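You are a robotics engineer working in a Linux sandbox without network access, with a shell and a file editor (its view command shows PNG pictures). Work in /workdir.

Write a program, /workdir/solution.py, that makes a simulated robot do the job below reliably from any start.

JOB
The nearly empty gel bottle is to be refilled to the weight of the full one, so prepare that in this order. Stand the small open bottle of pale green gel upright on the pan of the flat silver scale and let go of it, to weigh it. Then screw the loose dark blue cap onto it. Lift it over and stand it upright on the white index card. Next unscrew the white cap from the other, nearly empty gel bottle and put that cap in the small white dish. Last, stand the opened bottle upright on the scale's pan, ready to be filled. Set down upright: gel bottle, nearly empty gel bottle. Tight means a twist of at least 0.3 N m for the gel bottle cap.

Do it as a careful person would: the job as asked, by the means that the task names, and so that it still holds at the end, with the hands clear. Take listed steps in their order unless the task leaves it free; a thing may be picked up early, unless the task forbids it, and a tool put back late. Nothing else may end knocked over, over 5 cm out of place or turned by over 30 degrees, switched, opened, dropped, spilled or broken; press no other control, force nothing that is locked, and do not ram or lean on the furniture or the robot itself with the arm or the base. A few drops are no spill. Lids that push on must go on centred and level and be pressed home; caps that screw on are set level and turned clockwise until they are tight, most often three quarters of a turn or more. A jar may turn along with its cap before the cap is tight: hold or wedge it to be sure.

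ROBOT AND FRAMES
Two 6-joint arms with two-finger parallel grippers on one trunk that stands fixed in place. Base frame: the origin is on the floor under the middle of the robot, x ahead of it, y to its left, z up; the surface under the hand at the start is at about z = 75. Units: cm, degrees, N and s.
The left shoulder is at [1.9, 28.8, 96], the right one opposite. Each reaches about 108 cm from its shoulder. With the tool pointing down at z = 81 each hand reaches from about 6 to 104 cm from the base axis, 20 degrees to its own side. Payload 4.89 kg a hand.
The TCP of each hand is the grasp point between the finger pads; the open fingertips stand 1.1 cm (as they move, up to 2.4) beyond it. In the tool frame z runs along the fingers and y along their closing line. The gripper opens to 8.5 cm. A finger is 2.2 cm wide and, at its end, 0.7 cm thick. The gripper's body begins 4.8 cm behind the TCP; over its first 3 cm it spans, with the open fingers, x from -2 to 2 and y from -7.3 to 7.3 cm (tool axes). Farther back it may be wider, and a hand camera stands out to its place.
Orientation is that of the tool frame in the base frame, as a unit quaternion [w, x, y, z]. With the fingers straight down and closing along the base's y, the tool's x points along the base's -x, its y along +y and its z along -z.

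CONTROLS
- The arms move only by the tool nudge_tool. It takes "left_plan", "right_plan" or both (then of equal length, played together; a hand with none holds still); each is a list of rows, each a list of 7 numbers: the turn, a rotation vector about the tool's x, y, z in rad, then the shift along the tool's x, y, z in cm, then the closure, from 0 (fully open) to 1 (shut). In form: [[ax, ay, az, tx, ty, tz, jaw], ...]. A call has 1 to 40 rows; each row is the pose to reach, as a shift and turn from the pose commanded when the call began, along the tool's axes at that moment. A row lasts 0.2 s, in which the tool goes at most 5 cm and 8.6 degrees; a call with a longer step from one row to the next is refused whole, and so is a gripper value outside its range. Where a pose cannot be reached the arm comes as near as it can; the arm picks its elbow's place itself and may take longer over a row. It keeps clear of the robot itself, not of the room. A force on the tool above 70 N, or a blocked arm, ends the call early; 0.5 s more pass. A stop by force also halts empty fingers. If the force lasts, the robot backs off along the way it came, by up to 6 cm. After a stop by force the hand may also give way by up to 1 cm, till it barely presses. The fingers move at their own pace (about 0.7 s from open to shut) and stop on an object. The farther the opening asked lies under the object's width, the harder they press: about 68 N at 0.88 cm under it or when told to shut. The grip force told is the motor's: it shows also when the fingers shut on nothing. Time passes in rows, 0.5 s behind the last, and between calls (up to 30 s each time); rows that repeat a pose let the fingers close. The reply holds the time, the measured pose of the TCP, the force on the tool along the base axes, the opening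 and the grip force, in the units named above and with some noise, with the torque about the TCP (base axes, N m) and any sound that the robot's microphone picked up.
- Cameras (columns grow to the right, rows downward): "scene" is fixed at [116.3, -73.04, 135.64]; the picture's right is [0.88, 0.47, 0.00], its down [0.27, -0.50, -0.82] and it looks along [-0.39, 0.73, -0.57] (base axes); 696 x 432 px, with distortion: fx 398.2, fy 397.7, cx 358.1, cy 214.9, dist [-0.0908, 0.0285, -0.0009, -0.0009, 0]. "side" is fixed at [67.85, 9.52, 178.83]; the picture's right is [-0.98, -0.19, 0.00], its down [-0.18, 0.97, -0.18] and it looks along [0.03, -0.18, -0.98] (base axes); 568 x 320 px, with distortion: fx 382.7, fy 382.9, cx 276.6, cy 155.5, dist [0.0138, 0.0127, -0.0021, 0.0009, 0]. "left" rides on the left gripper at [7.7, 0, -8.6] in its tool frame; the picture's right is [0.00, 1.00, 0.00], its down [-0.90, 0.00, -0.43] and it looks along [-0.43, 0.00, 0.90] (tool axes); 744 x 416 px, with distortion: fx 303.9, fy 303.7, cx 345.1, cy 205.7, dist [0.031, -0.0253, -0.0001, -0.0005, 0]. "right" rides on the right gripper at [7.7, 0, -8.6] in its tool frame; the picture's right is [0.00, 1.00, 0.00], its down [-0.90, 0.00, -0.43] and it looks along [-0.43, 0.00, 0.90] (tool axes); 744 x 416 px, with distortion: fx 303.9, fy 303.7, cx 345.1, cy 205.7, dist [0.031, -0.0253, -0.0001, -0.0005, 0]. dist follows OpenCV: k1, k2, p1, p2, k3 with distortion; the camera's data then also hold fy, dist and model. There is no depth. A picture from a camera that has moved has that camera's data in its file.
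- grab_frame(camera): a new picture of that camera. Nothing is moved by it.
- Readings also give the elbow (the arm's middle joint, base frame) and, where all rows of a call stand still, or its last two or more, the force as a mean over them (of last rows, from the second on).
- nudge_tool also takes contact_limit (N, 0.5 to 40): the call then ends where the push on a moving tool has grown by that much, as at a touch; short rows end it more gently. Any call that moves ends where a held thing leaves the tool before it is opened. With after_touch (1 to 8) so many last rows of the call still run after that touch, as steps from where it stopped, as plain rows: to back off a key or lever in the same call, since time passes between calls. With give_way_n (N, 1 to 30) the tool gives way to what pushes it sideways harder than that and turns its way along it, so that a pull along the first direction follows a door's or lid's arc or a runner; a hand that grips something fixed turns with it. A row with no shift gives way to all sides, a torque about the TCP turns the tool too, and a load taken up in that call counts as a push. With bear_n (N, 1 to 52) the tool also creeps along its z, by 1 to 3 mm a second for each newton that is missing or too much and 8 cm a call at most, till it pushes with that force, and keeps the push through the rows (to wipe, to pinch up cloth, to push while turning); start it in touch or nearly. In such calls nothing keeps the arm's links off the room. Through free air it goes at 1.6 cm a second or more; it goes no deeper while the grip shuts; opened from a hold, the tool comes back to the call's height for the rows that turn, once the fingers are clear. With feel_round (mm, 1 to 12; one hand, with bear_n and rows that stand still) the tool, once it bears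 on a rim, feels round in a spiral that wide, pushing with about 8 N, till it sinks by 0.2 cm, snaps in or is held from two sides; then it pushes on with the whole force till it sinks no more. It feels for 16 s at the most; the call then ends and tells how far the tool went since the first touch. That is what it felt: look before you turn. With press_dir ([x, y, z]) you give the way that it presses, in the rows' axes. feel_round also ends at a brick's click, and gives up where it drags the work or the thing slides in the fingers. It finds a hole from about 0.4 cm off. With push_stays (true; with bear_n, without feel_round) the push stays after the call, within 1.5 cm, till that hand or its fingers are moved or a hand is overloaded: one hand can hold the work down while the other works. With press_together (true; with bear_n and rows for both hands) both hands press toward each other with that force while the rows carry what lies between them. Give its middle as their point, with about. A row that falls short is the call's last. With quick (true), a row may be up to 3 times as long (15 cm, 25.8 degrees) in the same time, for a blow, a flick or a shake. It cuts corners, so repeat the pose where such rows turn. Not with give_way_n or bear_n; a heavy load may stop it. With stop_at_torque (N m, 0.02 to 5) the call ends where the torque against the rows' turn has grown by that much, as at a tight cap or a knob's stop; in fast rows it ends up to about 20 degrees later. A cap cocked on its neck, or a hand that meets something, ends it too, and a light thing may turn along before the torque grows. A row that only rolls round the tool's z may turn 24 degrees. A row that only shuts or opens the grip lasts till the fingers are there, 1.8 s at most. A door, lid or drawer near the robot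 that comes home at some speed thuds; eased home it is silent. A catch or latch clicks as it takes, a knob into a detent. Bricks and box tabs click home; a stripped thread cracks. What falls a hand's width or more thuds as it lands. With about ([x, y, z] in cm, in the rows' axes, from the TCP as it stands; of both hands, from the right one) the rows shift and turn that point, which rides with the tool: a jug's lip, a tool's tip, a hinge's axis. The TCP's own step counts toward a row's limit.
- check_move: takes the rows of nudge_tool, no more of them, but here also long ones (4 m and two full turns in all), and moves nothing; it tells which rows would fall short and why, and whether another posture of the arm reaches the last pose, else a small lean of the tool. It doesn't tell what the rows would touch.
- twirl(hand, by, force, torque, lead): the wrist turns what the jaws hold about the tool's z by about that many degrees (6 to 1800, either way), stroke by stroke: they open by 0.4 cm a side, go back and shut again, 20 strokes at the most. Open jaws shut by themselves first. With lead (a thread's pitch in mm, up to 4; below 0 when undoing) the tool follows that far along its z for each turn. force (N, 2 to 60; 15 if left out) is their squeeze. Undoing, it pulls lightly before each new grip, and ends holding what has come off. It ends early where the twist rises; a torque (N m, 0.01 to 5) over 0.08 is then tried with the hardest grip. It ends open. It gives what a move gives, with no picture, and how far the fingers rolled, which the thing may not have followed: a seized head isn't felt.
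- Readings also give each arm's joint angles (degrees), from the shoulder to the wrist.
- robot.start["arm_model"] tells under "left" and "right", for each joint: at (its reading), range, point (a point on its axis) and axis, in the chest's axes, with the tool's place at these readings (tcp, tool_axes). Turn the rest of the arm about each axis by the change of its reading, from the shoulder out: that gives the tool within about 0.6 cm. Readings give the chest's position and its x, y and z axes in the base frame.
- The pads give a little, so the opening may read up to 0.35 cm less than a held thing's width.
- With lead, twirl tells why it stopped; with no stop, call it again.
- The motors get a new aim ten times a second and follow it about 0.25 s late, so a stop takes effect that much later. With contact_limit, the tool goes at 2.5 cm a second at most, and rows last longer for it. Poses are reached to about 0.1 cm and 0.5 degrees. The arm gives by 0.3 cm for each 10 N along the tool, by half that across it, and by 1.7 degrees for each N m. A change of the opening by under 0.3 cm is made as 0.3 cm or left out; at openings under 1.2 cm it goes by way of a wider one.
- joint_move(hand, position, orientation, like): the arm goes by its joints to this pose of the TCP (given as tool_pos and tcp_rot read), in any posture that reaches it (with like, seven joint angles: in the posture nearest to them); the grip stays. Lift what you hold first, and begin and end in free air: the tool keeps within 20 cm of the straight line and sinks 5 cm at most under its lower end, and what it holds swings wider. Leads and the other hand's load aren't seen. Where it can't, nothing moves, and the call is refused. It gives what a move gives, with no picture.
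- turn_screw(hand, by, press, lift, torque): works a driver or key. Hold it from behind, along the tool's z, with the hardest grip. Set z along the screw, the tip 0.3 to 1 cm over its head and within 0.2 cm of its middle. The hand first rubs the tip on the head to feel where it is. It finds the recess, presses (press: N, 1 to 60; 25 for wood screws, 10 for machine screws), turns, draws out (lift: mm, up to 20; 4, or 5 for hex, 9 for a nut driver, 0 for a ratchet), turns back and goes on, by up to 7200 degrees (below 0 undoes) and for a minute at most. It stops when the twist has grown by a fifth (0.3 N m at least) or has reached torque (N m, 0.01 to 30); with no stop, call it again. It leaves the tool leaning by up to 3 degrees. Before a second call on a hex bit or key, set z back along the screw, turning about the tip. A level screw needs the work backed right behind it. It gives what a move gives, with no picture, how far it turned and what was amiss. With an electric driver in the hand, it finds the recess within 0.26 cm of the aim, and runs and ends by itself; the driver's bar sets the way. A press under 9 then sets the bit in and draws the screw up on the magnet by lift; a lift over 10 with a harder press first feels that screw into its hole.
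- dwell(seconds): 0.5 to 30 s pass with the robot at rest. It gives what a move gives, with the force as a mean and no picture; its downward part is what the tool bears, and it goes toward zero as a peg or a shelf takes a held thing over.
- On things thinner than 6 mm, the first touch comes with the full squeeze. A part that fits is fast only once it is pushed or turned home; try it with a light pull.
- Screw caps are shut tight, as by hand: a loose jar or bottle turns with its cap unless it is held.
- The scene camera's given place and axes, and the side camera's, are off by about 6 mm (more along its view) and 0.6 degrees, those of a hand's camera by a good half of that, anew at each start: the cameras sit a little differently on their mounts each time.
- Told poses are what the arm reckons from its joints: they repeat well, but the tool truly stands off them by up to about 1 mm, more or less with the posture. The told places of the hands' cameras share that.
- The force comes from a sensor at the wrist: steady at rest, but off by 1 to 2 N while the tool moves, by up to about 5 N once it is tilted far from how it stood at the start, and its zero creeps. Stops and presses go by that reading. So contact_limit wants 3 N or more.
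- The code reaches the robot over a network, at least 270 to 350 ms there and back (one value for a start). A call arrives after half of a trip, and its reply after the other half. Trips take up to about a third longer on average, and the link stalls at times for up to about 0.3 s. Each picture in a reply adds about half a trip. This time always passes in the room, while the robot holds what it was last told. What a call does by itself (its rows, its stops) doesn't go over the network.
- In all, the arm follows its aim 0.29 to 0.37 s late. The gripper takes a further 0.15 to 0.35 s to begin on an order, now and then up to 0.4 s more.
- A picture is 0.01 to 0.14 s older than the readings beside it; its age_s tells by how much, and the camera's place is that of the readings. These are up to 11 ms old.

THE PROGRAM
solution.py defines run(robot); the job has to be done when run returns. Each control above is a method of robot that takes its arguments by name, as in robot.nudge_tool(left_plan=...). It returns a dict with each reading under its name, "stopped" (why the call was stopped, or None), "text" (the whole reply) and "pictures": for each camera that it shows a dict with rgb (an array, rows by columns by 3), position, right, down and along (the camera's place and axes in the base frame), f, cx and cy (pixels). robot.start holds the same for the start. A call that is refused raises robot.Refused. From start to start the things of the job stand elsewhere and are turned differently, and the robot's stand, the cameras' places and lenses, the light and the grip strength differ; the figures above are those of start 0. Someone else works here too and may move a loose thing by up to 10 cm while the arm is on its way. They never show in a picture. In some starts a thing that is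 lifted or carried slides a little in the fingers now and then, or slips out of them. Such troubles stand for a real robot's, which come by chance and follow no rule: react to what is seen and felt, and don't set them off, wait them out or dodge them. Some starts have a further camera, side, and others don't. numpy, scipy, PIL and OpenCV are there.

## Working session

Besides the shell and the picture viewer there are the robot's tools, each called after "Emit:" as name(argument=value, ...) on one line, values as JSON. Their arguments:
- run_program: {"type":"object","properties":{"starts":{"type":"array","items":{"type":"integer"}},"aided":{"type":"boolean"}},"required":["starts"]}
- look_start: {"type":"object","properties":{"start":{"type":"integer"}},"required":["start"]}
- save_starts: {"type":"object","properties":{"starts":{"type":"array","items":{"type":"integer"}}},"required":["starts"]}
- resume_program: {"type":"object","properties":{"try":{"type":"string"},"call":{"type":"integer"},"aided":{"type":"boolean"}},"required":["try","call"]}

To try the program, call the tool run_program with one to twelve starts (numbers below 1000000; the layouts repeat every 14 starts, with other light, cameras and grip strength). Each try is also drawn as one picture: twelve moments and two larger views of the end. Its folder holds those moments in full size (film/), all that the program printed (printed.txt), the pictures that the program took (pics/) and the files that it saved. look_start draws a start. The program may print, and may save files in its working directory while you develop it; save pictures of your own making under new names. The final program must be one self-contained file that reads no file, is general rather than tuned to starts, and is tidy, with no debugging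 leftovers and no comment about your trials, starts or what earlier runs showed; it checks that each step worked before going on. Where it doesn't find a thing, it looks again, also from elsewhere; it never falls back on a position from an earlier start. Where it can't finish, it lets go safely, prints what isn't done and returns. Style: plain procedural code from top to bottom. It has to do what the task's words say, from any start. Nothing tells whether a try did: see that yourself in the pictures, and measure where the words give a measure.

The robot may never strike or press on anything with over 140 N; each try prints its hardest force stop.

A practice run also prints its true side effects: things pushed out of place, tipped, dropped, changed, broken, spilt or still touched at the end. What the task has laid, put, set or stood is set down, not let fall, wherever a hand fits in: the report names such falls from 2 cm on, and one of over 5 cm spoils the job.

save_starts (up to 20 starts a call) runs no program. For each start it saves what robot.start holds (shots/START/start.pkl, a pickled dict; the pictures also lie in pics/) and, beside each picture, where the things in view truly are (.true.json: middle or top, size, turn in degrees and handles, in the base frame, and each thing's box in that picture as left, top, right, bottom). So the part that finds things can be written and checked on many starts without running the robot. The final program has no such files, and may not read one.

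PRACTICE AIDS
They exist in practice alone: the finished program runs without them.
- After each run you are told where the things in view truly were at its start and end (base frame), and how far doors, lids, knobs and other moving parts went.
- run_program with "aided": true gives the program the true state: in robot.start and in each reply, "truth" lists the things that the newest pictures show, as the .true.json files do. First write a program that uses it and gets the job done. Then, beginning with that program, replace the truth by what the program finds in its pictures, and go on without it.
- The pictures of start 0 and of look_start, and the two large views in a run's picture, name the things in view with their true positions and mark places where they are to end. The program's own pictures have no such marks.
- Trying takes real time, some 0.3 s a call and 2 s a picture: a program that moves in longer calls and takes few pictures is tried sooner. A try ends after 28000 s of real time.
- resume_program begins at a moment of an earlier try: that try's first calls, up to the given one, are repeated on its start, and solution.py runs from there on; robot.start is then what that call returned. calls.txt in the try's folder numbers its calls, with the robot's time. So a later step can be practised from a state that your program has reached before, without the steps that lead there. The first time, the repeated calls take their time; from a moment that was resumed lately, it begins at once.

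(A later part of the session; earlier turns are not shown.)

Emit:
run_program(starts=[51,52,53,54,55,56], aided=true)

```text
start 51: the program ran to its end; ended at 640 s after 196 calls; force stops 0; side effects: none; picture: runs/018_start51/film.png
truly, at the start (base frame, cm): hand gel bottle middle [71.5, -18.0, 79.4], turned -84.0 degrees; parts scale pan top [66.8, 20.4, 76.8], turned -90.0 degrees; index card middle [74.0, -27.3, 75.1], turned -44.0 degrees; nearly empty gel bottle middle [62.7, 3.3, 79.4], turned 154.0 degrees; white gel bottle cap middle [62.7, 3.3, 83.6], turned 154.0 degrees; small dish middle [100.1, 13.4, 76.3], turned -28.0 degrees; white press top middle [62.7, 3.3, 85.0], turned to 0.0 degrees (shut 0.0, open 20.0); parts scale tare button middle [56.4, 14.9, 76.9], slid to -0.0 (shut 0.0, open 0.2); parts scale middle [65.0, 20.4, 75.9], turned -90.0 degrees; blue press top middle [77.0, -11.0, 77.4], turned to 0.0 degrees (shut 0.0, open 20.0); gel bottle cap middle [77.0, -11.0, 76.0], turned -90.0 degrees; video adapter middle [90.2, -38.6, 75.9], turned 0.0 degrees; front thumb screw middle [88.9, -46.0, 75.8], turned to 0.0 degrees (shut 0.0, open 720.0); large steel washer middle [87.8, 15.2, 75.2], turned -90.0 degrees; monitor lead plug middle [90.2, -44.1, 75.8], turned 0.0 degrees
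truly, at the end (base frame, cm): hand gel bottle middle [74.2, -27.2, 79.7], turned -180.0 degrees; parts scale pan top [66.8, 20.4, 76.8], turned -90.0 degrees; index card middle [74.0, -27.3, 75.1], turned -44.0 degrees; nearly empty gel bottle middle [64.1, 2.0, 79.4], turned 151.0 degrees; white gel bottle cap middle [69.5, 17.8, 77.8], turned -72.0 degrees; small dish middle [100.1, 13.4, 76.3], turned -28.0 degrees; blue press top middle [74.2, -27.2, 85.2], turned to 0.0 degrees (shut 0.0, open 20.0); gel bottle cap middle [74.2, -27.2, 83.8], turned 94.0 degrees; parts scale middle [65.0, 20.4, 75.9], turned -90.0 degrees; parts scale tare button middle [56.4, 14.9, 76.9], slid to -0.0 (shut 0.0, open 0.2); rechargeable battery middle [78.7, 47.9, 77.8], turned 95.0 degrees; white press top middle [69.5, 17.8, 79.2], turned to 0.0 degrees (shut 0.0, open 20.0); rechargeable battery middle [78.7, 51.5, 77.8], turned 58.0 degrees; rechargeable battery middle [78.7, 55.1, 77.8], turned 21.0 degrees; rechargeable battery middle [82.3, 47.9, 77.8], turned -16.0 degrees
truly, parts that move: white press top turns from 0 (shut) to 20 (open) degrees: 0 at the start, 0 to 0 on the way, 0 at the end; parts scale tare button slides from 0 (shut) to 2 (open) mm: -0 at the start, -0 to -0 on the way, -0 at the end; blue press top turns from 0 (shut) to 20 (open) degrees: 0 at the start, 0 to 0 on the way, 0 at the end; front thumb screw turns from 0 (shut) to 720 (open) degrees: 0 at the start, 0 to 0 on the way, 0 at the end; back thumb screw turns from 0 (shut) to 720 (open) degrees: 0 at the start, 0 to 0 on the way, 0 at the end
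Setback: the blue cap slipped out of the fingers.
Setback: the white cap slipped out of the fingers.
Setback: the dish is out of reach.
Setback: the dish is out of reach.
Setback: the dish is out of reach.
Setback: the dish is out of reach.
Setback: the dish is out of reach.
Setback: the dish is out of reach.
Setback: the dish is out of reach.
Not done: put the white cap in the dish; stand the opened bottle on the scale.

start 52: the program ran to its end; ended at 786 s after 251 calls; force stops 0; side effects: none; picture: runs/018_start52/film.png
truly, at the start (base frame, cm): hand gel bottle middle [63.5, 0.3, 79.4], turned 19.0 degrees; parts scale pan top [76.8, 25.9, 76.8], turned -90.0 degrees; index card middle [74.2, -27.9, 75.1], turned -156.0 degrees; nearly empty gel bottle middle [70.2, 1.5, 79.4], turned 32.0 degrees; white gel bottle cap middle [70.2, 1.5, 83.6], turned 32.0 degrees; small dish middle [91.1, -7.4, 76.3], turned -74.0 degrees; parts scale tare button middle [66.4, 20.4, 76.9], slid to -0.0 (shut 0.0, open 0.2); parts scale middle [75.0, 25.9, 75.9], turned -90.0 degrees; white press top middle [70.2, 1.5, 85.0], turned to 0.0 degrees (shut 0.0, open 20.0); rechargeable battery middle [88.7, 42.9, 77.8], turned 95.0 degrees; rechargeable battery middle [88.7, 46.5, 77.8], turned 58.0 degrees; rechargeable battery middle [92.3, 42.9, 77.8], turned -16.0 degrees; rechargeable battery middle [88.7, 50.1, 77.8], turned 21.0 degrees
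truly, at the end (base frame, cm): hand gel bottle middle [73.8, -27.6, 79.7], turned 0.0 degrees; parts scale pan top [76.8, 25.9, 76.8], turned -90.0 degrees; index card middle [74.2, -27.9, 75.1], turned -156.0 degrees; nearly empty gel bottle middle [77.0, 26.2, 81.2], turned -7.0 degrees; white gel bottle cap middle [91.3, -7.1, 76.4], turned 143.0 degrees; small dish middle [91.1, -7.4, 76.3], turned -74.0 degrees; blue press top middle [73.8, -27.6, 85.2], turned to 0.0 degrees (shut 0.0, open 20.0); gel bottle cap middle [73.8, -27.6, 83.8], turned 133.0 degrees; parts scale tare button middle [66.4, 20.4, 76.9], slid to -0.0 (shut 0.0, open 0.2); parts scale middle [75.0, 25.9, 75.9], turned -90.0 degrees
truly, parts that move: parts scale tare button slides from 0 (shut) to 2 (open) mm: -0 at the start, -0 to -0 on the way, -0 at the end; white press top turns from 0 (shut) to 20 (open) degrees: 0 at the start, 0 to 0 on the way, 0 at the end; blue press top turns from 0 (shut) to 20 (open) degrees: 0 at the start, 0 to 0 on the way, 0 at the end; test button slides from 0 (shut) to 2 (open) mm: -0 at the start, -0 to -0 on the way, -0 at the end
Setback: the blue cap slipped out of the fingers.
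Setback: the white cap slipped out of the fingers.
The job is done.

start 53: the program ran to its end; ended at 760 s after 243 calls; force stops 0; side effects: none; picture: runs/018_start53/film.png
truly, at the start (base frame, cm): hand gel bottle middle [72.6, 2.5, 79.4], turned 154.0 degrees; parts scale pan top [61.1, 15.0, 76.8], turned -90.0 degrees; index card middle [55.3, -26.5, 75.1], turned -110.0 degrees; nearly empty gel bottle middle [54.8, -0.1, 79.4], turned 162.0 degrees; white gel bottle cap middle [54.8, -0.1, 83.6], turned 162.0 degrees; small dish middle [95.7, 6.2, 76.3], turned -6.0 degrees; white press top middle [54.8, -0.1, 85.0], turned to 0.0 degrees (shut 0.0, open 20.0); blue press top middle [77.0, -21.0, 77.4], turned to 0.0 degrees (shut 0.0, open 20.0); gel bottle cap middle [77.0, -21.0, 76.0], turned -90.0 degrees; parts scale middle [59.3, 15.0, 75.9], turned -90.0 degrees; parts scale tare button middle [50.7, 9.5, 76.9], slid to -0.0 (shut 0.0, open 0.2)
truly, at the end (base frame, cm): hand gel bottle middle [55.5, -26.4, 79.7], turned 180.0 degrees; parts scale pan top [61.1, 15.0, 76.8], turned -90.0 degrees; index card middle [55.3, -26.5, 75.1], turned -110.0 degrees; nearly empty gel bottle middle [60.8, 14.5, 81.2], turned 167.0 degrees; white gel bottle cap middle [95.3, 5.4, 76.4], turned 37.0 degrees; small dish middle [95.6, 5.9, 76.3], turned -6.0 degrees; blue press top middle [55.5, -26.4, 85.2], turned to 0.0 degrees (shut 0.0, open 20.0); gel bottle cap middle [55.5, -26.4, 83.8], turned 126.0 degrees; rechargeable battery middle [78.7, 41.5, 77.8], turned 58.0 degrees; rechargeable battery middle [78.7, 45.1, 77.8], turned 21.0 degrees; rechargeable battery middle [78.7, 37.9, 77.8], turned 95.0 degrees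; parts scale middle [59.3, 15.0, 75.9], turned -90.0 degrees; battery rack middle [80.5, 41.5, 76.1], turned -90.0 degrees; rechargeable battery middle [82.3, 41.5, 77.8], turned -53.0 degrees; rechargeable battery middle [82.3, 45.1, 77.8], turned -90.0 degrees; rechargeable battery middle [82.3, 37.9, 77.8], turned -16.0 degrees
truly, parts that move: white press top turns from 0 (shut) to 20 (open) degrees: 0 at the start, 0 to 0 on the way, 0 at the end; blue press top turns from 0 (shut) to 20 (open) degrees: 0 at the start, 0 to 0 on the way, 0 at the end; parts scale tare button slides from 0 (shut) to 2 (open) mm: -0 at the start, -0 to -0 on the way, -0 at the end; test button slides from 0 (shut) to 2 (open) mm: -0 at the start, -0 to -0 on the way, -0 at the end; battery tester lid turns from 0 (shut) to 125 (open) degrees: -0 at the start, -0 to -0 on the way, -0 at the end
Setback: the blue cap slipped out of the fingers.
Setback: the white cap slipped out of the fingers.
The job is done.

start 54: the program ran to its end; ended at 876 s after 287 calls; force stops 0; side effects: none; picture: runs/018_start54/film.png
truly, at the start (base frame, cm): hand gel bottle middle [71.7, -9.0, 79.4], turned 113.0 degrees; parts scale pan top [70.9, 15.0, 76.8], turned -90.0 degrees; index card middle [55.8, -23.5, 75.1], turned 112.0 degrees; nearly empty gel bottle middle [68.4, -26.8, 79.4], turned -168.0 degrees; white gel bottle cap middle [68.4, -26.8, 83.6], turned -168.0 degrees; small dish middle [89.9, -11.1, 76.3], turned -94.0 degrees; white press top middle [68.4, -26.8, 85.0], turned to 0.0 degrees (shut 0.0, open 20.0); parts scale tare button middle [60.5, 9.5, 76.9], slid to -0.0 (shut 0.0, open 0.2); parts scale middle [69.1, 15.0, 75.9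], turned -90.0 degrees
truly, at the end (base frame, cm): hand gel bottle middle [55.8, -23.9, 79.7], turned -180.0 degrees; parts scale pan top [70.9, 15.0, 76.8], turned -90.0 degrees; index card middle [55.8, -23.5, 75.1], turned 112.0 degrees; nearly empty gel bottle middle [70.8, 14.9, 81.2], turned 167.0 degrees; white gel bottle cap middle [90.4, -11.3, 76.5], turned -80.0 degrees; small dish middle [89.9, -11.1, 76.3], turned -94.0 degrees; blue press top middle [55.8, -23.9, 85.2], turned to 0.0 degrees (shut 0.0, open 20.0); gel bottle cap middle [55.8, -23.9, 83.8], turned -152.0 degrees; rechargeable battery middle [78.7, 41.5, 77.8], turned 58.0 degrees; rechargeable battery middle [78.7, 45.1, 77.8], turned 21.0 degrees; rechargeable battery middle [78.7, 37.9, 77.8], turned 95.0 degrees; battery rack middle [80.5, 41.5, 76.1], turned -90.0 degrees; rechargeable battery middle [82.3, 41.5, 77.8], turned -53.0 degrees; rechargeable battery middle [82.3, 45.1, 77.8], turned -90.0 degrees; rechargeable battery middle [82.3, 37.9, 77.8], turned -16.0 degrees
truly, parts that move: white press top turns from 0 (shut) to 20 (open) degrees: 0 at the start, 0 to 0 on the way, 0 at the end; parts scale tare button slides from 0 (shut) to 2 (open) mm: -0 at the start, -0 to -0 on the way, -0 at the end; blue press top turns from 0 (shut) to 20 (open) degrees: 0 at the start, 0 to 0 on the way, 0 at the end; test button slides from 0 (shut) to 2 (open) mm: -0 at the start, -0 to -0 on the way, -0 at the end; front thumb screw turns from 0 (shut) to 720 (open) degrees: 0 at the start, 0 to 0 on the way, 0 at the end
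Setback: injected.
Setback: the blue cap slipped out of the fingers.
Setback: the blue cap has fallen off.
Setback: the white cap slipped out of the fingers.
The job is done.

start 55: the program ran to its end; ended at 930 s after 298 calls; force stops 0; side effects: none; picture: runs/018_start55/film.png
truly, at the start (base frame, cm): hand gel bottle middle [71.0, -7.0, 79.4], turned 19.0 degrees; parts scale pan top [74.8, 20.0, 76.8], turned -90.0 degrees; index card middle [65.9, -47.6, 75.1], turned 48.0 degrees; nearly empty gel bottle middle [54.4, 11.1, 79.4], turned 136.0 degrees; white gel bottle cap middle [54.4, 11.1, 83.6], turned 136.0 degrees; small dish middle [95.7, -7.9, 76.3], turned 118.0 degrees; white press top middle [54.4, 11.1, 85.0], turned to 0.0 degrees (shut 0.0, open 20.0); parts scale tare button middle [64.4, 14.5, 76.9], slid to -0.0 (shut 0.0, open 0.2); blue press top middle [77.0, -16.0, 77.4], turned to 0.0 degrees (shut 0.0, open 20.0); parts scale middle [73.0, 20.0, 75.9], turned -90.0 degrees; gel bottle cap middle [77.0, -16.0, 76.0], turned -90.0 degrees; rechargeable battery middle [78.7, 42.9, 77.8], turned 95.0 degrees; video adapter middle [90.2, -43.6, 75.9], turned 0.0 degrees; rechargeable battery middle [82.3, 42.9, 77.8], turned -16.0 degrees; monitor lead plug middle [90.2, -49.1, 75.8], turned 0.0 degrees; rechargeable battery middle [78.7, 46.5, 77.8], turned 58.0 degrees
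truly, at the end (base frame, cm): hand gel bottle middle [65.7, -47.4, 79.7], turned -15.0 degrees; parts scale pan top [74.8, 20.0, 76.8], turned -90.0 degrees; index card middle [65.9, -47.6, 75.1], turned 48.0 degrees; nearly empty gel bottle middle [55.8, 4.0, 79.4], turned 148.0 degrees; white gel bottle cap middle [57.4, 6.5, 76.6], turned -68.0 degrees; small dish middle [95.7, -7.9, 76.3], turned 118.0 degrees; blue press top middle [65.7, -47.4, 85.2], turned to 0.0 degrees (shut 0.0, open 20.0); gel bottle cap middle [65.7, -47.4, 83.8], turned -103.0 degrees; rechargeable battery middle [78.7, 42.9, 77.8], turned 95.0 degrees; rechargeable battery middle [78.7, 46.5, 77.8], turned 58.0 degrees; rechargeable battery middle [78.7, 50.1, 77.8], turned 21.0 degrees; parts scale tare button middle [64.4, 14.5, 76.9], slid to -0.0 (shut 0.0, open 0.2); rechargeable battery middle [82.3, 42.9, 77.8], turned -16.0 degrees; battery rack middle [80.5, 46.5, 76.1], turned -90.0 degrees; rechargeable battery middle [82.3, 46.5, 77.8], turned -53.0 degrees; rechargeable battery middle [82.3, 50.1, 77.8], turned -90.0 degrees
truly, parts that move: white press top turns from 0 (shut) to 20 (open) degrees: 0 at the start, 0 to 0 on the way, 0 at the end; parts scale tare button slides from 0 (shut) to 2 (open) mm: -0 at the start, -0 to -0 on the way, -0 at the end; blue press top turns from 0 (shut) to 20 (open) degrees: 0 at the start, 0 to 0 on the way, 0 at the end; test button slides from 0 (shut) to 2 (open) mm: -0 at the start, -0 to -0 on the way, -0 at the end; front thumb screw turns from 0 (shut) to 720 (open) degrees: 0 at the start, 0 to 0 on the way, 0 at the end; back thumb screw turns from 0 (shut) to 720 (open) degrees: 0 at the start, 0 to 0 on the way,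 0 at the end; motor switch slides from 0 (shut) to 12 (open) mm: 0 at the start, 0 to 0 on the way, 0 at the end; motor test rig lid turns from 0 (shut) to 125 (open) degrees: -0 at the start, -0 to -0 on the way, -0 at the end
Setback: the blue cap slipped out of the fingers.
Setback: the white cap slipped out of the fingers.
Setback: could not get a good look at the white cap.
Setback: the white cap is not where it was.
Setback: the fingers met something on their way down to the white cap.
Setback: the white cap is not where it was.
Setback: the white cap is not where it was.
Setback: the white cap is not where it was.
Setback: the white cap is not where it was.
Not done: put the white cap in the dish; stand the opened bottle on the scale.

start 56: the program ran to its end; ended at 801 s after 254 calls; force stops 0; side effects: none; picture: runs/018_start56/film.png
truly, at the start (base frame, cm): hand gel bottle middle [66.6, -20.3, 79.4], turned 8.0 degrees; parts scale pan top [71.8, 16.4, 76.8], turned -90.0 degrees; index card middle [76.1, -39.5, 75.1], turned -148.0 degrees; nearly empty gel bottle middle [56.2, 1.4, 79.4], turned 70.0 degrees; white gel bottle cap middle [56.2, 1.4, 83.6], turned 70.0 degrees; small dish middle [104.4, 3.9, 76.3], turned 71.0 degrees; parts scale middle [70.0, 16.4, 75.9], turned -90.0 degrees; parts scale tare button middle [61.4, 10.9, 76.9], slid to -0.0 (shut 0.0, open 0.2); white press top middle [56.2, 1.4, 85.0], turned to 0.0 degrees (shut 0.0, open 20.0); large steel washer middle [92.8, 11.3, 75.2], turned -90.0 degrees; rechargeable battery middle [83.7, 47.9, 77.8], turned 95.0 degrees; rechargeable battery middle [87.3, 47.9, 77.8], turned -16.0 degrees; rechargeable battery middle [83.7, 51.5, 77.8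], turned 58.0 degrees; blue press top middle [82.0, -11.0, 77.4], turned to 0.0 degrees (shut 0.0, open 20.0); gel bottle cap middle [82.0, -11.0, 76.0], turned -90.0 degrees; rechargeable battery middle [87.3, 51.5, 77.8], turned -53.0 degrees
truly, at the end (base frame, cm): hand gel bottle middle [75.6, -39.7, 79.7], turned -8.0 degrees; parts scale pan top [71.8, 16.4, 76.8], turned -90.0 degrees; index card middle [76.1, -39.5, 75.1], turned -148.0 degrees; nearly empty gel bottle middle [57.2, -1.0, 79.4], turned -30.0 degrees; white gel bottle cap middle [59.3, 2.8, 76.6], turned 124.0 degrees; small dish middle [104.4, 3.9, 76.3], turned 71.0 degrees; blue press top middle [75.6, -39.7, 85.2], turned to 0.0 degrees (shut 0.0, open 20.0); gel bottle cap middle [75.6, -39.7, 83.8], turned 50.0 degrees
truly, parts that move: parts scale tare button slides from 0 (shut) to 2 (open) mm: -0 at the start, -0 to -0 on the way, -0 at the end; white press top turns from 0 (shut) to 20 (open) degrees: 0 at the start, 0 to 0 on the way, 0 at the end; blue press top turns from 0 (shut) to 20 (open) degrees: 0 at the start, 0 to 0 on the way, 0 at the end; front thumb screw turns from 0 (shut) to 720 (open) degrees: 0 at the start, 0 to 0 on the way, 0 at the end; test button slides from 0 (shut) to 2 (open) mm: -0 at the start, -0 to -0 on the way, -0 at the end; back thumb screw turns from 0 (shut) to 720 (open) degrees: 0 at the start, 0 to 0 on the way, 0 at the end; motor switch slides from 0 (shut) to 12 (open) mm: 0 at the start, 0 to 0 on the way, 0 at the end; motor test rig lid turns from 0 (shut) to 125 (open) degrees: -0 at the start, -0 to -0 on the way, -0 at the end
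Setback: the blue cap slipped out of the fingers.
Setback: the blue cap has fallen off.
Setback: the white cap slipped out of the fingers.
Setback: the white cap has fallen off.
Setback: the dish is out of reach.
Setback: the dish is out of reach.
Setback: the dish is out of reach.
Setback: the dish is out of reach.
Setback: the dish is out of reach.
Setback: the dish is out of reach.
Not done: put the white cap in the dish; stand the opened bottle on the scale.
```

```bash
cd /workdir && for s in 51 52 53 54 55 56; do echo == $s; grep -E "INJECT|Setback|MOVED|TRUTH|NOTFOUND|VISERR|SOUND|posture|mouth|tip |carry (white|blue)" runs/018_start$s/log.txt | sed 's/hands.*//; s/  */ /g' | cut -c1-130 | uniq -f3 | head -34; done
```

```text
== 51
[ 67 192] INJECT drop blue cap row 20 of 24 height 9.605864211608193
[ 69 200] Setback: the blue cap slipped out of the fingers.
[ 77 224] posture blue cap 0.93 0.47
[ 79 228] mouth 1 -1.3409947
[186 607] INJECT drop white cap row 10 of 17 height 8.097036436258875
[188 614] Setback: the white cap slipped out of the fingers.
[193 628] Setback: the dish is out of reach.
== 52
[ 19 63] VISERR scale pic 6 [1.3 0.2] [0.83, 0.82, 0.75, 0.75, 0.83]
[ 74 211] INJECT drop blue cap row 24 of 35 height 11.710048496145106
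[ 75 218] SOUND heard: thud
[ 76 220] Setback: the blue cap slipped out of the fingers.
[ 84 244] posture blue cap 0.73 0.44
[ 84 244] MOVED blue cap [79.36 -4.34 20.73 75. ] [80.46 -6.24 20.73 75. ]
[ 86 248] mouth 1 -1.3093308
[199 653] INJECT drop white cap row 5 of 17 height 10.53253366944513
[201 658] Setback: the white cap slipped out of the fingers.
[213 690] posture white cap 1.0 0.78
[213 690] MOVED white cap [ 61.32 -2.31 133.33 75. ] [ 65.82 2.69 133.33 75. ]
[215 696] posture white cap 1.0 0.61
[215 696] carry white cap dish right [ 65.5 1.82 78.11 388.33 15. ] [ 90.45 -7.28 78.51 373.33 15. ]
== 53
[ 66 186] INJECT drop blue cap row 24 of 26 height 11.71013682454904
[ 67 193] SOUND heard: thud
[ 68 195] Setback: the blue cap slipped out of the fingers.
[ 76 218] posture blue cap 0.91 0.47
[ 78 222] mouth 1 -1.4180343
[190 592] INJECT drop white cap row 2 of 4 height 12.270145183560942
[192 596] Setback: the white cap slipped out of the fingers.
[211 682] carry white cap dish left [ 80.7 3.16 78.11 341.56 15. ] [ 95.06 5.71 78.51 341.56 15. ]
== 54
[ 18 57] INJECT drop full bottle row 25 of 27 height 4.289983735299501
[ 20 66] INJECT: still held
[ 20 66] Setback: injected.
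[ 86 249] INJECT drop blue cap row 24 of 27 height 11.699993489126825
[ 87 256] SOUND heard: thud
[ 88 258] Setback: the blue cap slipped out of the fingers.
[ 91 264] Setback: the blue cap has fallen off.
[101 295] posture blue cap 0.54 0.51
[101 295] MOVED blue cap [ 65.09 -3. 150. 75. ] [ 72.79 -12.9 150. 75. ]
[103 301] posture blue cap 0.81 0.43
[105 308] mouth 1 -2.6382837
[105 308] tip blue cap right [ 71.65 -13.28 77.63 375. 45. ] [ 74.37 -13.57 77.83 337.5 -45. ]
[116 340] posture blue cap 0.96 0.78
[118 344] mouth 0 -1.0326986
[118 344] tip blue cap right [ 71.78 -13.01 77.63 337.5 45. ] [ 74.37 -14.57 77.83 337.5 -45. ]
[129 375] posture blue cap 0.72 0.43
[131 378] mouth 1 -1.3356106
[237 740] INJECT drop white cap row 5 of 17 height 10.974732353705846
[238 743] SOUND heard: thud
[239 745] Setback: the white cap slipped out of the fingers.
[251 778] posture white cap 0.76 1.0
[251 778] MOVED white cap [ 72.22 -14.98 123.38 75. ] [ 75.52 -7.18 115.88 75. ]
[253 784] posture white cap 0.78 1.0
[253 784] carry white cap dish right [ 75.72 -6.78 77.9 295.88 0. ] [ 89.9 -11.4 78.3 370.88 0. ]
[279 858] VISERR scale pic 48 [-1.3 0.1] [0.87, 0.79, 0.8, 0.73, 0.79]
== 55
[ 68 196] INJECT drop blue cap row 17 of 27 height 11.699999999999989
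[ 69 202] SOUND heard: thud
[ 70 203] Setback: the blue cap slipped out of the fingers.
[ 78 227] posture blue cap 0.74 0.45
[ 78 227] MOVED blue cap [ 75.02 -3.52 -22.96 75. ] [ 75.12 -6.02 -22.96 75. ]
[ 80 231] mouth 1 -1.3398205
[192 603] INJECT drop white cap row 2 of 17 height 11.649065334393953
[193 606] SOUND heard: thud
[194 607] Setback: the white cap slipped out of the fingers.
[207 642] posture white cap 0.54 0.39
[207 642] NOTFOUND white cap pic 30 [0.18, 0.54, 0.05, 0.08, 0.0] [57.4, 6.5, 76.6]
[209 648] posture white cap 0.74 0.65
[209 648] MOVED white cap [ 60.48 9.91 154.12 75. ] [ 56.88 6.41 581.62 75. ]
[211 654] posture white cap 0.56 0.4
[211 654] NOTFOUND white cap pic 32 [0.56, 0.04, 0.03, 0.56, 0.38] [57.4, 6.5, 76.6]
[213 660] posture white cap 0.62 0.58
[213 660] NOTFOUND white cap pic 33 [0.58, 0.17, 0.4, 0.38, 0.58] [57.4, 6.5, 76.6]
[215 666] posture white cap 0.51 0.5
[215 666] NOTFOUND white cap pic 34 [0.51, 0.17, 0.51, 0.02, 0.51] [57.4, 6.5, 76.6]
[227 695] posture white cap 0.74 0.67
[227 695] VISERR white cap pic 40 [24.7 35. ] [0.67, 0.58, 0.43, 0.66]
[229 712] posture white cap 0.84 0.7
[229 712] VISERR white cap pic 41 [24.4 35.2] [0.7, 0.55, 0.53, 0.52, 0.7]
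[229 712] Setback: could not get a good look at the white cap.
[234 732] posture white cap 0.75 0.58
[234 732] VISERR white cap pic 43 [25.3 44.3] [0.75, 0.57, 0.62, 0.48, 0.62]
[234 732] MOVED white cap [ 81.8 41.7 360. 75. ] [ 82.7 50.8 360. 75. ]
[236 738] posture white cap 0.63 0.64
[236 738] VISERR white cap pic 44 [20.5 39.1] [0.64, 0.58, 0.6, 0.46, 0.58]
[236 738] MOVED white cap [ 82.7 50.8 360. 75. ] [ 77.9 45.6 450. 75. ]
[238 744] posture white cap 0.7 0.65
[238 744] VISERR white cap pic 45 [23. 35.4] [0.65, 0.57, 0.44, 0.62, 0.45]
[238 744] MOVED white cap [ 77.9 45.6 450. 75. ] [ 80.4 41.9 720. 75. ]
[240 750] posture white cap 0.7 0.63
== 56
[ 67 198] INJECT drop blue cap row 27 of 30 height 11.700188394127181
[ 68 205] SOUND heard: thud
[ 69 207] Setback: the blue cap slipped out of the fingers.
[ 73 215] Setback: the blue cap has fallen off.
[ 83 247] posture blue cap 0.58 0.6
[ 83 247] MOVED blue cap [ 73.99 -1. 150. 75. ] [ 77.19 -7.2 120. 75. ]
[ 85 253] posture blue cap 0.75 0.88
[ 87 262] mouth 1 -0.63380903
[ 87 262] carry blue cap None right [ 77.79 -7.3 77.9 120. 0. ] [ 74. -13. 77.9 0. 0. ]
[ 99 299] posture blue cap 0.96 0.94
[101 303] mouth 0 -2.2409115
[101 303] carry blue cap None right [ 73.95 -13.29 77.9 0. 0. ] [ 74. -13. 77.9 60. 0. ]
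[114 334] posture blue cap 0.91 0.9
[116 338] mouth 0 -2.251647
[116 338] tip blue cap left [ 75.08 -11.99 77.63 420. -45. ] [ 72.71 -13.74 77.83 390. 45. ]
[131 386] posture blue cap 1.0 0.5
[133 390] mouth 1 -1.3088667
[237 756] INJECT drop white cap row 1 of 17 height 11.979907928468535
[238 758] SOUND heard: thud
[239 760] Setback: the white cap slipped out of the fingers.
[246 773] Setback: the white cap has fallen off.
[251 789] Setback: the dish is out of reach.
```

```bash
cd /workdir && ls dev dev/src && wc -l dev/src/* && cat dev/build.sh && cat dev/src/a_head.py dev/src/b_motion.py
```

```text
dev:
base.py
build.sh
c_see_v1.py
clut.py
data.py
e1.py
e2.py
e3.py
e4.py
e5.py
e6.py
edit.py
evall.py
evalv.py
exp.py
kin.py
m.png
m1.png
m_left0.png
m_left1.png
m_right0.png
m_right1.png
m_scene0.png
m_scene1.png
mock.py
mont.py
ov.py
res.pkl
show.sh
src
src_old1
src_old2
t1.py
util.py
yawtest.py

dev/src:
a_head.py
b_motion.py
c_aided.py
c_see.py
d_look.py
e_job.py
x_collect.py
x_fault.py
x_tip.py
z_debug.py
   64 dev/src/a_head.py
  299 dev/src/b_motion.py
   30 dev/src/c_aided.py
  281 dev/src/c_see.py
   98 dev/src/d_look.py
  493 dev/src/e_job.py
   24 dev/src/x_collect.py
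   24 dev/src/x_fault.py
   61 dev/src/x_tip.py
   75 dev/src/z_debug.py
 1449 total
#!/bin/bash
cd /workdir; cat dev/src/{a_head,b_motion,c_see,d_look,e_job,z_debug}.py $( [ -n "$1" ] && echo dev/src/$1.py ) > solution.py; python3 -c "import ast;ast.parse(open('/workdir/solution.py').read())"
"""Prepare the refill of a gel bottle: weigh and cap the full one, open and weigh the empty one.

Units are cm, degrees and N. A hand's pose is [x, y, z, heading, lean]: the fingers close along a
level line at right angles to the heading, and lean from straight down toward the heading.
"""
import cv2
import numpy as np
from scipy.spatial import Delaunay, cKDTree
from scipy.spatial.transform import Rotation

TABLE = 75.0
FULL, EMPTY = "full bottle", "nearly empty bottle"
BLUE, WHITE = "blue cap", "white cap"
SCALE, CARD, DISH = BEARERS = "scale", "card", "dish"

# Half length, half width and height of each thing; a bottle's height counts a cap.
SIZE = {FULL: (1.9, 1.25, 10.3), EMPTY: (1.9, 1.25, 10.3), BLUE: (1.15, 1.15, 2.7), WHITE: (1.15, 1.15, 2.7),
        SCALE: (11.0, 8.5, 1.8), CARD: (6.35, 3.8, 0.15), DISH: (4.0, 4.0, 2.7)}
SHOULDER = 6.9                            # where a bottle starts to narrow
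CAP_SEATED, CAP_TIGHT = 8.0, 7.6          # the cap's foot above the bottle's foot
PAN_SHIFT = 1.8                           # from the scale's middle, away from its display
PAN_BACK = 6.0                            # from the scale's middle to its display
DISH_FLOOR = 0.4
MOVED = 1.5                               # a thing seen this far from its noted place has been moved
WOOD = np.array([0.0, 0.27, 0.43], np.float32)    # the table's lightness, redness and yellowness; grey has neither
SURE = {FULL: 0.4, EMPTY: 0.4, BLUE: 0.42, WHITE: 0.6, SCALE: 0.38, CARD: 0.55, DISH: 0.45}    # least score of a find
SURE_LYING = {FULL: 0.72, EMPTY: 0.72, BLUE: 0.55, WHITE: 0.55}

# The arms and hands.
SIDE = {"left": 1, "right": -1}
UPPER_ARM, FOREARM, WRIST_OFFSET, WRIST, HAND = 42.5, 39.2, 13.4, 10.0, 24.2
FULL_OPENING, FINGER_TIP, FINGER_HALF = 8.5, 2.3, 1.1
CAMERA = np.array([7.7, 0.0, -8.6])       # in the tool frame
PARK = {"left": np.array([50.0, 42.0, 108.0, 0.0, 0.0]), "right": np.array([50.0, -45.0, 108.0, 0.0, 0.0])}
HOVER = TABLE + 14.5
LIFT = 1.5                                # a load is carried this low, so that a slip does no harm
TIP_ON_CAP, TIP_LOW, TIP_ON_BOTTLE = 0.6, 2.6, 4.3    # how high above a thing's foot the fingers end
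HOLD_LEAN, HOLD_HEIGHT = -78.0, 4.7       # the left hand steadies a bottle from the side, camera on top

link = {}        # the robot, where its shoulders are, and the table's free area and clutter
now = {}         # the newest readings
closure = {}     # what each gripper was last told
held = {}        # hand -> name of the thing that it carries, and that thing's foot in the tool frame
things = {}      # name -> [x, y, yaw, z of its foot] for what stands somewhere
lying = set()    # things that lie on their side; their place is under their middle, their yaw points to their top
upset = set()    # things that may have fallen over
cap_on = {}      # bottle -> the cap that is on it
steadied = []    # the bottle that the left hand holds from the side, if any
well_known = set()   # things that were measured from close by, or put there


class Setback(Exception):
    """A step did not work out; it may be tried again."""


def is_bottle(name):
    return name in (FULL, EMPTY)


def size_of(name):
    length, width, height = SIZE[name]
    return (height / 2, length, 2 * width) if name in lying else (length, width, height)


# ---------------------------------------------------------------- geometry of the arms

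def unit(heading):
    return np.array([np.cos(np.radians(heading)), np.sin(np.radians(heading))])


def heading_of(vector):
    return float(np.degrees(np.arctan2(vector[1], vector[0])))


def wrap(angle, period=360.0):
    return (angle + period / 2) % period - period / 2


def axes_of(poses):
    """The tool's axes, as columns, for one pose or many."""
    angles = np.stack([poses[..., 3], -poses[..., 4]], -1)
    return Rotation.from_euler("ZY", angles, degrees=True).as_matrix() * [-1, 1, -1]


def measured(hand):
    w, x, y, z = now[hand + "_tcp_rot"]
    return np.array(now[hand + "_tool_pos"], float), Rotation.from_quat([x, y, z, w]).as_matrix()


def pose_of(hand):
    place, axes = measured(hand)
    heading = heading_of([axes[1, 1], -axes[0, 1]])
    return np.r_[place, heading, np.degrees(np.arctan2(axes[:2, 2] @ unit(heading), -axes[2, 2]))]


def raised(pose, z):
    return np.r_[pose[:2], z, pose[3:]]


def arm_layout(hand, poses, flipped):
    """For each pose: the arm's stretch (1 is straight), the wrist's roll, and points on wrist and forearm."""
    axes = axes_of(poses)
    shoulder = link[hand]
    centre = poses[:, :3] - HAND * axes[:, :, 2] - shoulder
    radius = np.maximum(np.hypot(centre[:, 0], centre[:, 1]), WRIST_OFFSET + 1)
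    plane = np.arctan2(centre[:, 1], centre[:, 0]) + SIDE[hand] * np.arcsin(WRIST_OFFSET / radius)
    normal = np.stack([-np.sin(plane), np.cos(plane), 0 * plane], 1)
    bend = np.cross(axes[:, :, 2], normal) * (-1 if flipped else 1)
    bend /= np.linalg.norm(bend, axis=1, keepdims=True) + 1e-9
    roll = np.degrees(np.arctan2((bend * axes[:, :, 1]).sum(1), -(bend * axes[:, :, 0]).sum(1)))
    joint = centre - WRIST * bend
    wrist = joint + SIDE[hand] * WRIST_OFFSET * normal
    span = np.linalg.norm(wrist, axis=1, keepdims=True)
    along = np.minimum((span ** 2 + UPPER_ARM ** 2 - FOREARM ** 2) / (2 * span), UPPER_ARM)
    elbow = wrist / span * along + np.cross(wrist / span, normal) * np.sqrt(UPPER_ARM ** 2 - along ** 2)
    points = [joint, (joint + wrist) / 2] + [wrist + k * (elbow - wrist) for k in (0, 0.2, 0.4)]
    return span[:, 0] / (UPPER_ARM + FOREARM), roll, np.stack(points, 1) + shoulder


def is_flipped(hand):
    return now[hand + "_joint angles"][5] < 0


def in_reach(hand, poses, flipped=False, stretch_limit=0.992):
    stretch, roll, _ = arm_layout(hand, poses, flipped)
    return (stretch < stretch_limit) & (stretch > 0.35) & (np.abs(roll) < 165)


def balls_of(hand, poses, opening, flipped):
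    """Balls that enclose the hand, its load and the forearm: their centres for each pose, and their radii."""
    half = opening / 2
    balls = [(8.2, 0, -9.7, 2.1), (-3.2, 0, -9.6, 2.2), (0, 0, -7.0, 2.6), (0, 0, -11, 3.9), (0, 0, -16, 3.9),
             (0, 0, -20.5, 4.1), (0, 0, -24.5, 5.0)]
    for side in (1, -1):
        balls += [(0, side * (half + 0.1), 1.3, 1.0), (0, side * (half + 0.5), -0.7, 1.3),
                  (0, side * (half + 1.6), -3.2, 1.6), (0, side * (half / 2 + 3.6), -6.3, 1.9)]
    balls = np.array(balls)
    axes = axes_of(poses)
    centres = [poses[:, None, :3] + np.einsum("nij,kj->nki", axes, balls[:, :3]), arm_layout(hand, poses, flipped)[2]]
    radii = [balls[:, 3], np.full(5, 4.8)]
    if hand in held:
        name, foot = held[hand]
        radius, _, height = size_of(name)
        heights = np.arange(min(radius, height / 2), height - 1, 1.5)
        centres.append((poses[:, :3] + axes @ foot)[:, None] + heights[:, None] * [0, 0, 1])
        radii.append(np.full(len(heights), radius))
    return np.concatenate(centres, 1), np.concatenate(radii)


def distance_to(name, points, margin=0.0):
    """How far points are from the box round a thing, widened by a margin."""
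    x, y, yaw, foot = things[name]
    offset = points[..., :2] - [x, y]
    length, width, height = size_of(name)
    along, across = np.abs(offset @ unit(yaw)) - length, np.abs(offset @ unit(yaw + 90)) - width
    aside = np.hypot(np.maximum(along, 0), np.maximum(across, 0))
    if length == width:
        aside = np.linalg.norm(offset, axis=-1) - length
    return np.hypot(np.maximum(aside - margin, 0), np.maximum(points[..., 2] - foot - height, 0))


def gaps_of(hand, poses, opening, ignore=(), flipped=False, other_arm=True, margin=0.0):
    """For each pose, the gaps between the arm and each thing on the table, and the other arm."""
    centres, radii = balls_of(hand, poses, opening, flipped)
    gaps = [np.full(len(poses), 10.0)]
    gaps += [(distance_to(name, centres, margin) - radii).min(1) for name in things if name not in (CARD, *ignore)]
    if other_arm:
        other = "left" if hand == "right" else "right"
        others, other_radii = balls_of(other, pose_of(other)[None], now[other + "_gripper_width"], is_flipped(other))
        apart = np.linalg.norm(centres[:, :, None] - others[0], axis=-1) - radii[:, None] - other_radii
        gaps.append(apart.min((1, 2)) - margin)
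    return np.stack(gaps, 1)


# ---------------------------------------------------------------- moving

def command(control, **arguments):
    robot = link["robot"]
    try:
        reply = getattr(robot, control)(**arguments)
    except robot.Refused as refusal:
        raise Setback(f"{control} was refused: {refusal}")
    now.update(reply)
    return reply


def play(hand, poses, **options):
    """One call through the given poses. Returns whether it ran to its end."""
    place, axes = measured(hand)
    turns = Rotation.from_matrix(axes.T @ axes_of(poses)).as_rotvec()
    rows = np.c_[turns, (poses[:, :3] - place) @ axes, np.full(len(poses), closure[hand])]
    reply = command("nudge_tool", **{hand + "_plan": rows.tolist()}, **options)
    check_load(hand)
    return not reply["stopped"]


def foot_of_load(hand):
    place, axes = measured(hand)
    return place + axes @ held[hand][1]


def check_load(hand):
    """Notices a load that has left the fingers. A cap lost over the steadied bottle is first sought on its neck."""
    if hand in held and (now[hand + "_grasp_force"] < 5 or now[hand + "_gripper_width"] < 1.85):
        foot = foot_of_load(hand)
        name = held.pop(hand)[0]
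        upset.add(name)
        if steadied and np.linalg.norm(foot[:2] - things[steadied[0]][:2]) < 5:
            cap_on[steadied[0]] = name
        else:
            things[name] = np.r_[foot[:2], pose_of(hand)[3], TABLE]
        raise Setback(f"the {name} slipped out of the fingers")


def follow(hand, corners):
    """Straight moves through free air from corner to corner, each starting and ending softly."""
    calls = [[]]
    for start, end in zip(corners, corners[1:]):
        change = end - start
        rows = max(np.linalg.norm(change[:3]) / (1.8 if hand in held else 2.9), np.hypot(*change[3:]) / 5.3)
        legs = int(np.ceil(rows / 27 - 1e-3))
        for leg in range(legs):
            time = np.linspace(0, 1, int(np.ceil(rows / legs)) + 2)[1:, None]
            poses = list(start + change * (leg + time ** 2 * (3 - 2 * time)) / legs)
            if calls[-1] and (len(calls[-1]) + len(poses) > 38 or abs(poses[-1][3] - calls[-1][0][3]) > 150):
                calls.append([])
            calls[-1] += poses + poses[-1:]
    for poses in calls:
        if poses and not play(hand, np.array(poses)):
            raise Setback(f"the {hand} hand was stopped on its way: {now['stopped']}")
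    if np.linalg.norm(pose_of(hand)[:3] - corners[-1][:3]) > 0.8:
        raise Setback(f"the {hand} hand did not get to where it was sent")


def glide(hand, goal):
    start = pose_of(hand)
    follow(hand, [start, np.r_[goal[:3], start[3] + wrap(goal[3] - start[3]), goal[4]]])


def creep(hand, goal, limit=4.0, step=0.45):
    """A slow straight move that ends at a touch. Returns whether it touched."""
    start = pose_of(hand)
    change = goal - start
    change[3] = wrap(change[3])
    rows = int(np.clip(np.ceil(np.linalg.norm(change[:3]) / step), 1, 39))
    share = np.r_[np.arange(1, rows + 1) / rows, 1]
    return not play(hand, start + change * share[:, None], contact_limit=limit)


def settle(hand, goal):
    """Takes out what is left between the tool and a goal that it has all but reached."""
    for _ in range(2):
        if np.linalg.norm(pose_of(hand)[:2] - goal[:2]) > 0.04:
            play(hand, np.array([goal, goal]))


def routes(start, goal, climb_cost):
    """Ways from one pose to another that rise, cross and sink, the best first."""
    shortest = wrap(goal[3] - start[3])
    across = np.r_[unit(heading_of(goal[:2] - start[:2]) + 90), 0, 0, 0]
    ways = []
    for turn in (shortest, shortest - np.copysign(360, shortest)):
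        end = np.r_[goal[:3], start[3] + turn, goal[4]]
        for height in np.r_[min(start[2], goal[2]), np.arange(max(start[2], goal[2]), TABLE + 42, 1.5)]:
            first, last = raised(start, max(start[2], height)), raised(end, max(end[2], height))
            for detour in (0, 5, -5, 10, -10, 16, -16, 22, -22):
                via = [(first + last) / 2 + detour * across] * bool(detour)
                cost = climb_cost * (first[2] + last[2]) + 0.3 * abs(detour) + abs(turn) / 180
                ways.append((cost, np.array([start, first, *via, last, end])))
    return [corners for _, corners in sorted(ways, key=lambda way: way[0])]


def clear_along(hand, path, opening, ends):
    """For each pose of a path, whether there is room enough; less will do near its given ends if it is tight there."""
    gaps = gaps_of(hand, path, opening, flipped=is_flipped(hand), margin=1.5)
    if hand in held:
        feet = path[:, :3] + axes_of(path) @ held[hand][1]
        aside = np.minimum(distance_to(CARD, feet * [1, 1, 0]), link["clutter"].query(feet[:, :2])[0])
        gaps = np.c_[gaps, np.maximum(aside - size_of(held[hand][0])[0] - 1, feet[:, 2] - TABLE - LIFT)]
    away = np.linalg.norm(path[:, None, :2] - path[ends, :2], axis=-1)
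    return (gaps > np.minimum((gaps[ends] + 0.15 * away[..., None]).min(1), 1.2) - 0.25).all(1)


def climb_late(hand, corners, opening):
    """The same way, but staying low on its first leg for as long as there is room."""
    start, height = corners[0], corners[2, 2]
    low = np.linspace(start, raised(corners[2], start[2]), 40)
    last = low[np.argmin(np.r_[clear_along(hand, low, opening, [0]), False]) - 1]
    return [start, last, raised(last, height), *corners[2:]] if height > start[2] + 0.5 else corners


def travel(hand, goal, opening=None):
    """Goes to a pose past all that is in the way; empty fingers may open meanwhile.

    A load stays as low as may be. A bottle may have slid down in the fingers, so it is not lowered here.
    """
    widest = max(now[hand + "_gripper_width"], opening or 0)
    for corners in routes(pose_of(hand), goal, 1.0 if hand in held else 0.4):
        if hand in held and is_bottle(held[hand][0]):
            corners[:, 2] = np.maximum.accumulate(corners[:, 2])
        path = np.concatenate([np.linspace(a, b, 20) for a, b in zip(corners, corners[1:])])
        stretch, roll, _ = arm_layout(hand, path, is_flipped(hand))
        if stretch.max() > max(0.998, stretch[0]) or np.abs(np.unwrap(roll, period=360)).max() > max(170, abs(roll[0]) + 1):
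            continue
        if clear_along(hand, path, widest, [0, -1]).all():
            if opening is not None:
                closure[hand] = 1 - opening / FULL_OPENING
            return follow(hand, climb_late(hand, corners, widest) if hand in held else corners)
    raise Setback(f"there is no clear way for the {hand} hand")


def set_jaws(hand, opening):
    """Drives the fingers toward an opening. Returns the width at which they stopped."""
    closure[hand] = 1 - opening / FULL_OPENING
    command("nudge_tool", **{hand + "_plan": [[0, 0, 0, 0, 0, 0, closure[hand]]] * 2})
    return now[hand + "_gripper_width"]


def rise(hand):
    pose = pose_of(hand)
    if pose[2] < HOVER - 0.5:
        glide(hand, raised(pose, HOVER))


def flip_left_wrist(flipped):
    """Changes the left arm between its posture for working from above and that for holding from the side."""
    if is_flipped("left") != flipped:
        side_pose, top_pose = np.r_[55, 28, TABLE + 27, 150, HOLD_LEAN], np.r_[55, 28, TABLE + 27, 0, 0]
        travel("left", top_pose if flipped else side_pose, FULL_OPENING)
        goal = side_pose if flipped else top_pose
        x, y, z, w = Rotation.from_matrix(axes_of(goal)).as_quat()
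        command("joint_move", hand="left", position=goal[:3].tolist(), orientation=[w, x, y, z],
                like=[-10, 10, 0, 125, 30, -50, -10] if flipped else [0, 5, 0, 100, 105, 90, 0])
        if is_flipped("left") != flipped:
            raise Setback("the left wrist did not change its posture")


def park(hand):
    if hand == "left":
        flip_left_wrist(False)
    if np.linalg.norm(pose_of(hand)[:3] - PARK[hand][:3]) > 2:
        travel(hand, PARK[hand], FULL_OPENING)


def unclamp():
    """The left hand lets go of the bottle that it steadies."""
    if steadied:
        park("right")
        set_jaws("left", 6.0)
        steadied.clear()
        rise("left")


def call_up(hand):
    """Makes room for one hand to work from above; a left hand that steadies a bottle stays for the right one."""
    if hand == "left":
        park("right")
        unclamp()
        flip_left_wrist(False)
    elif not steadied:
        park("left")
```

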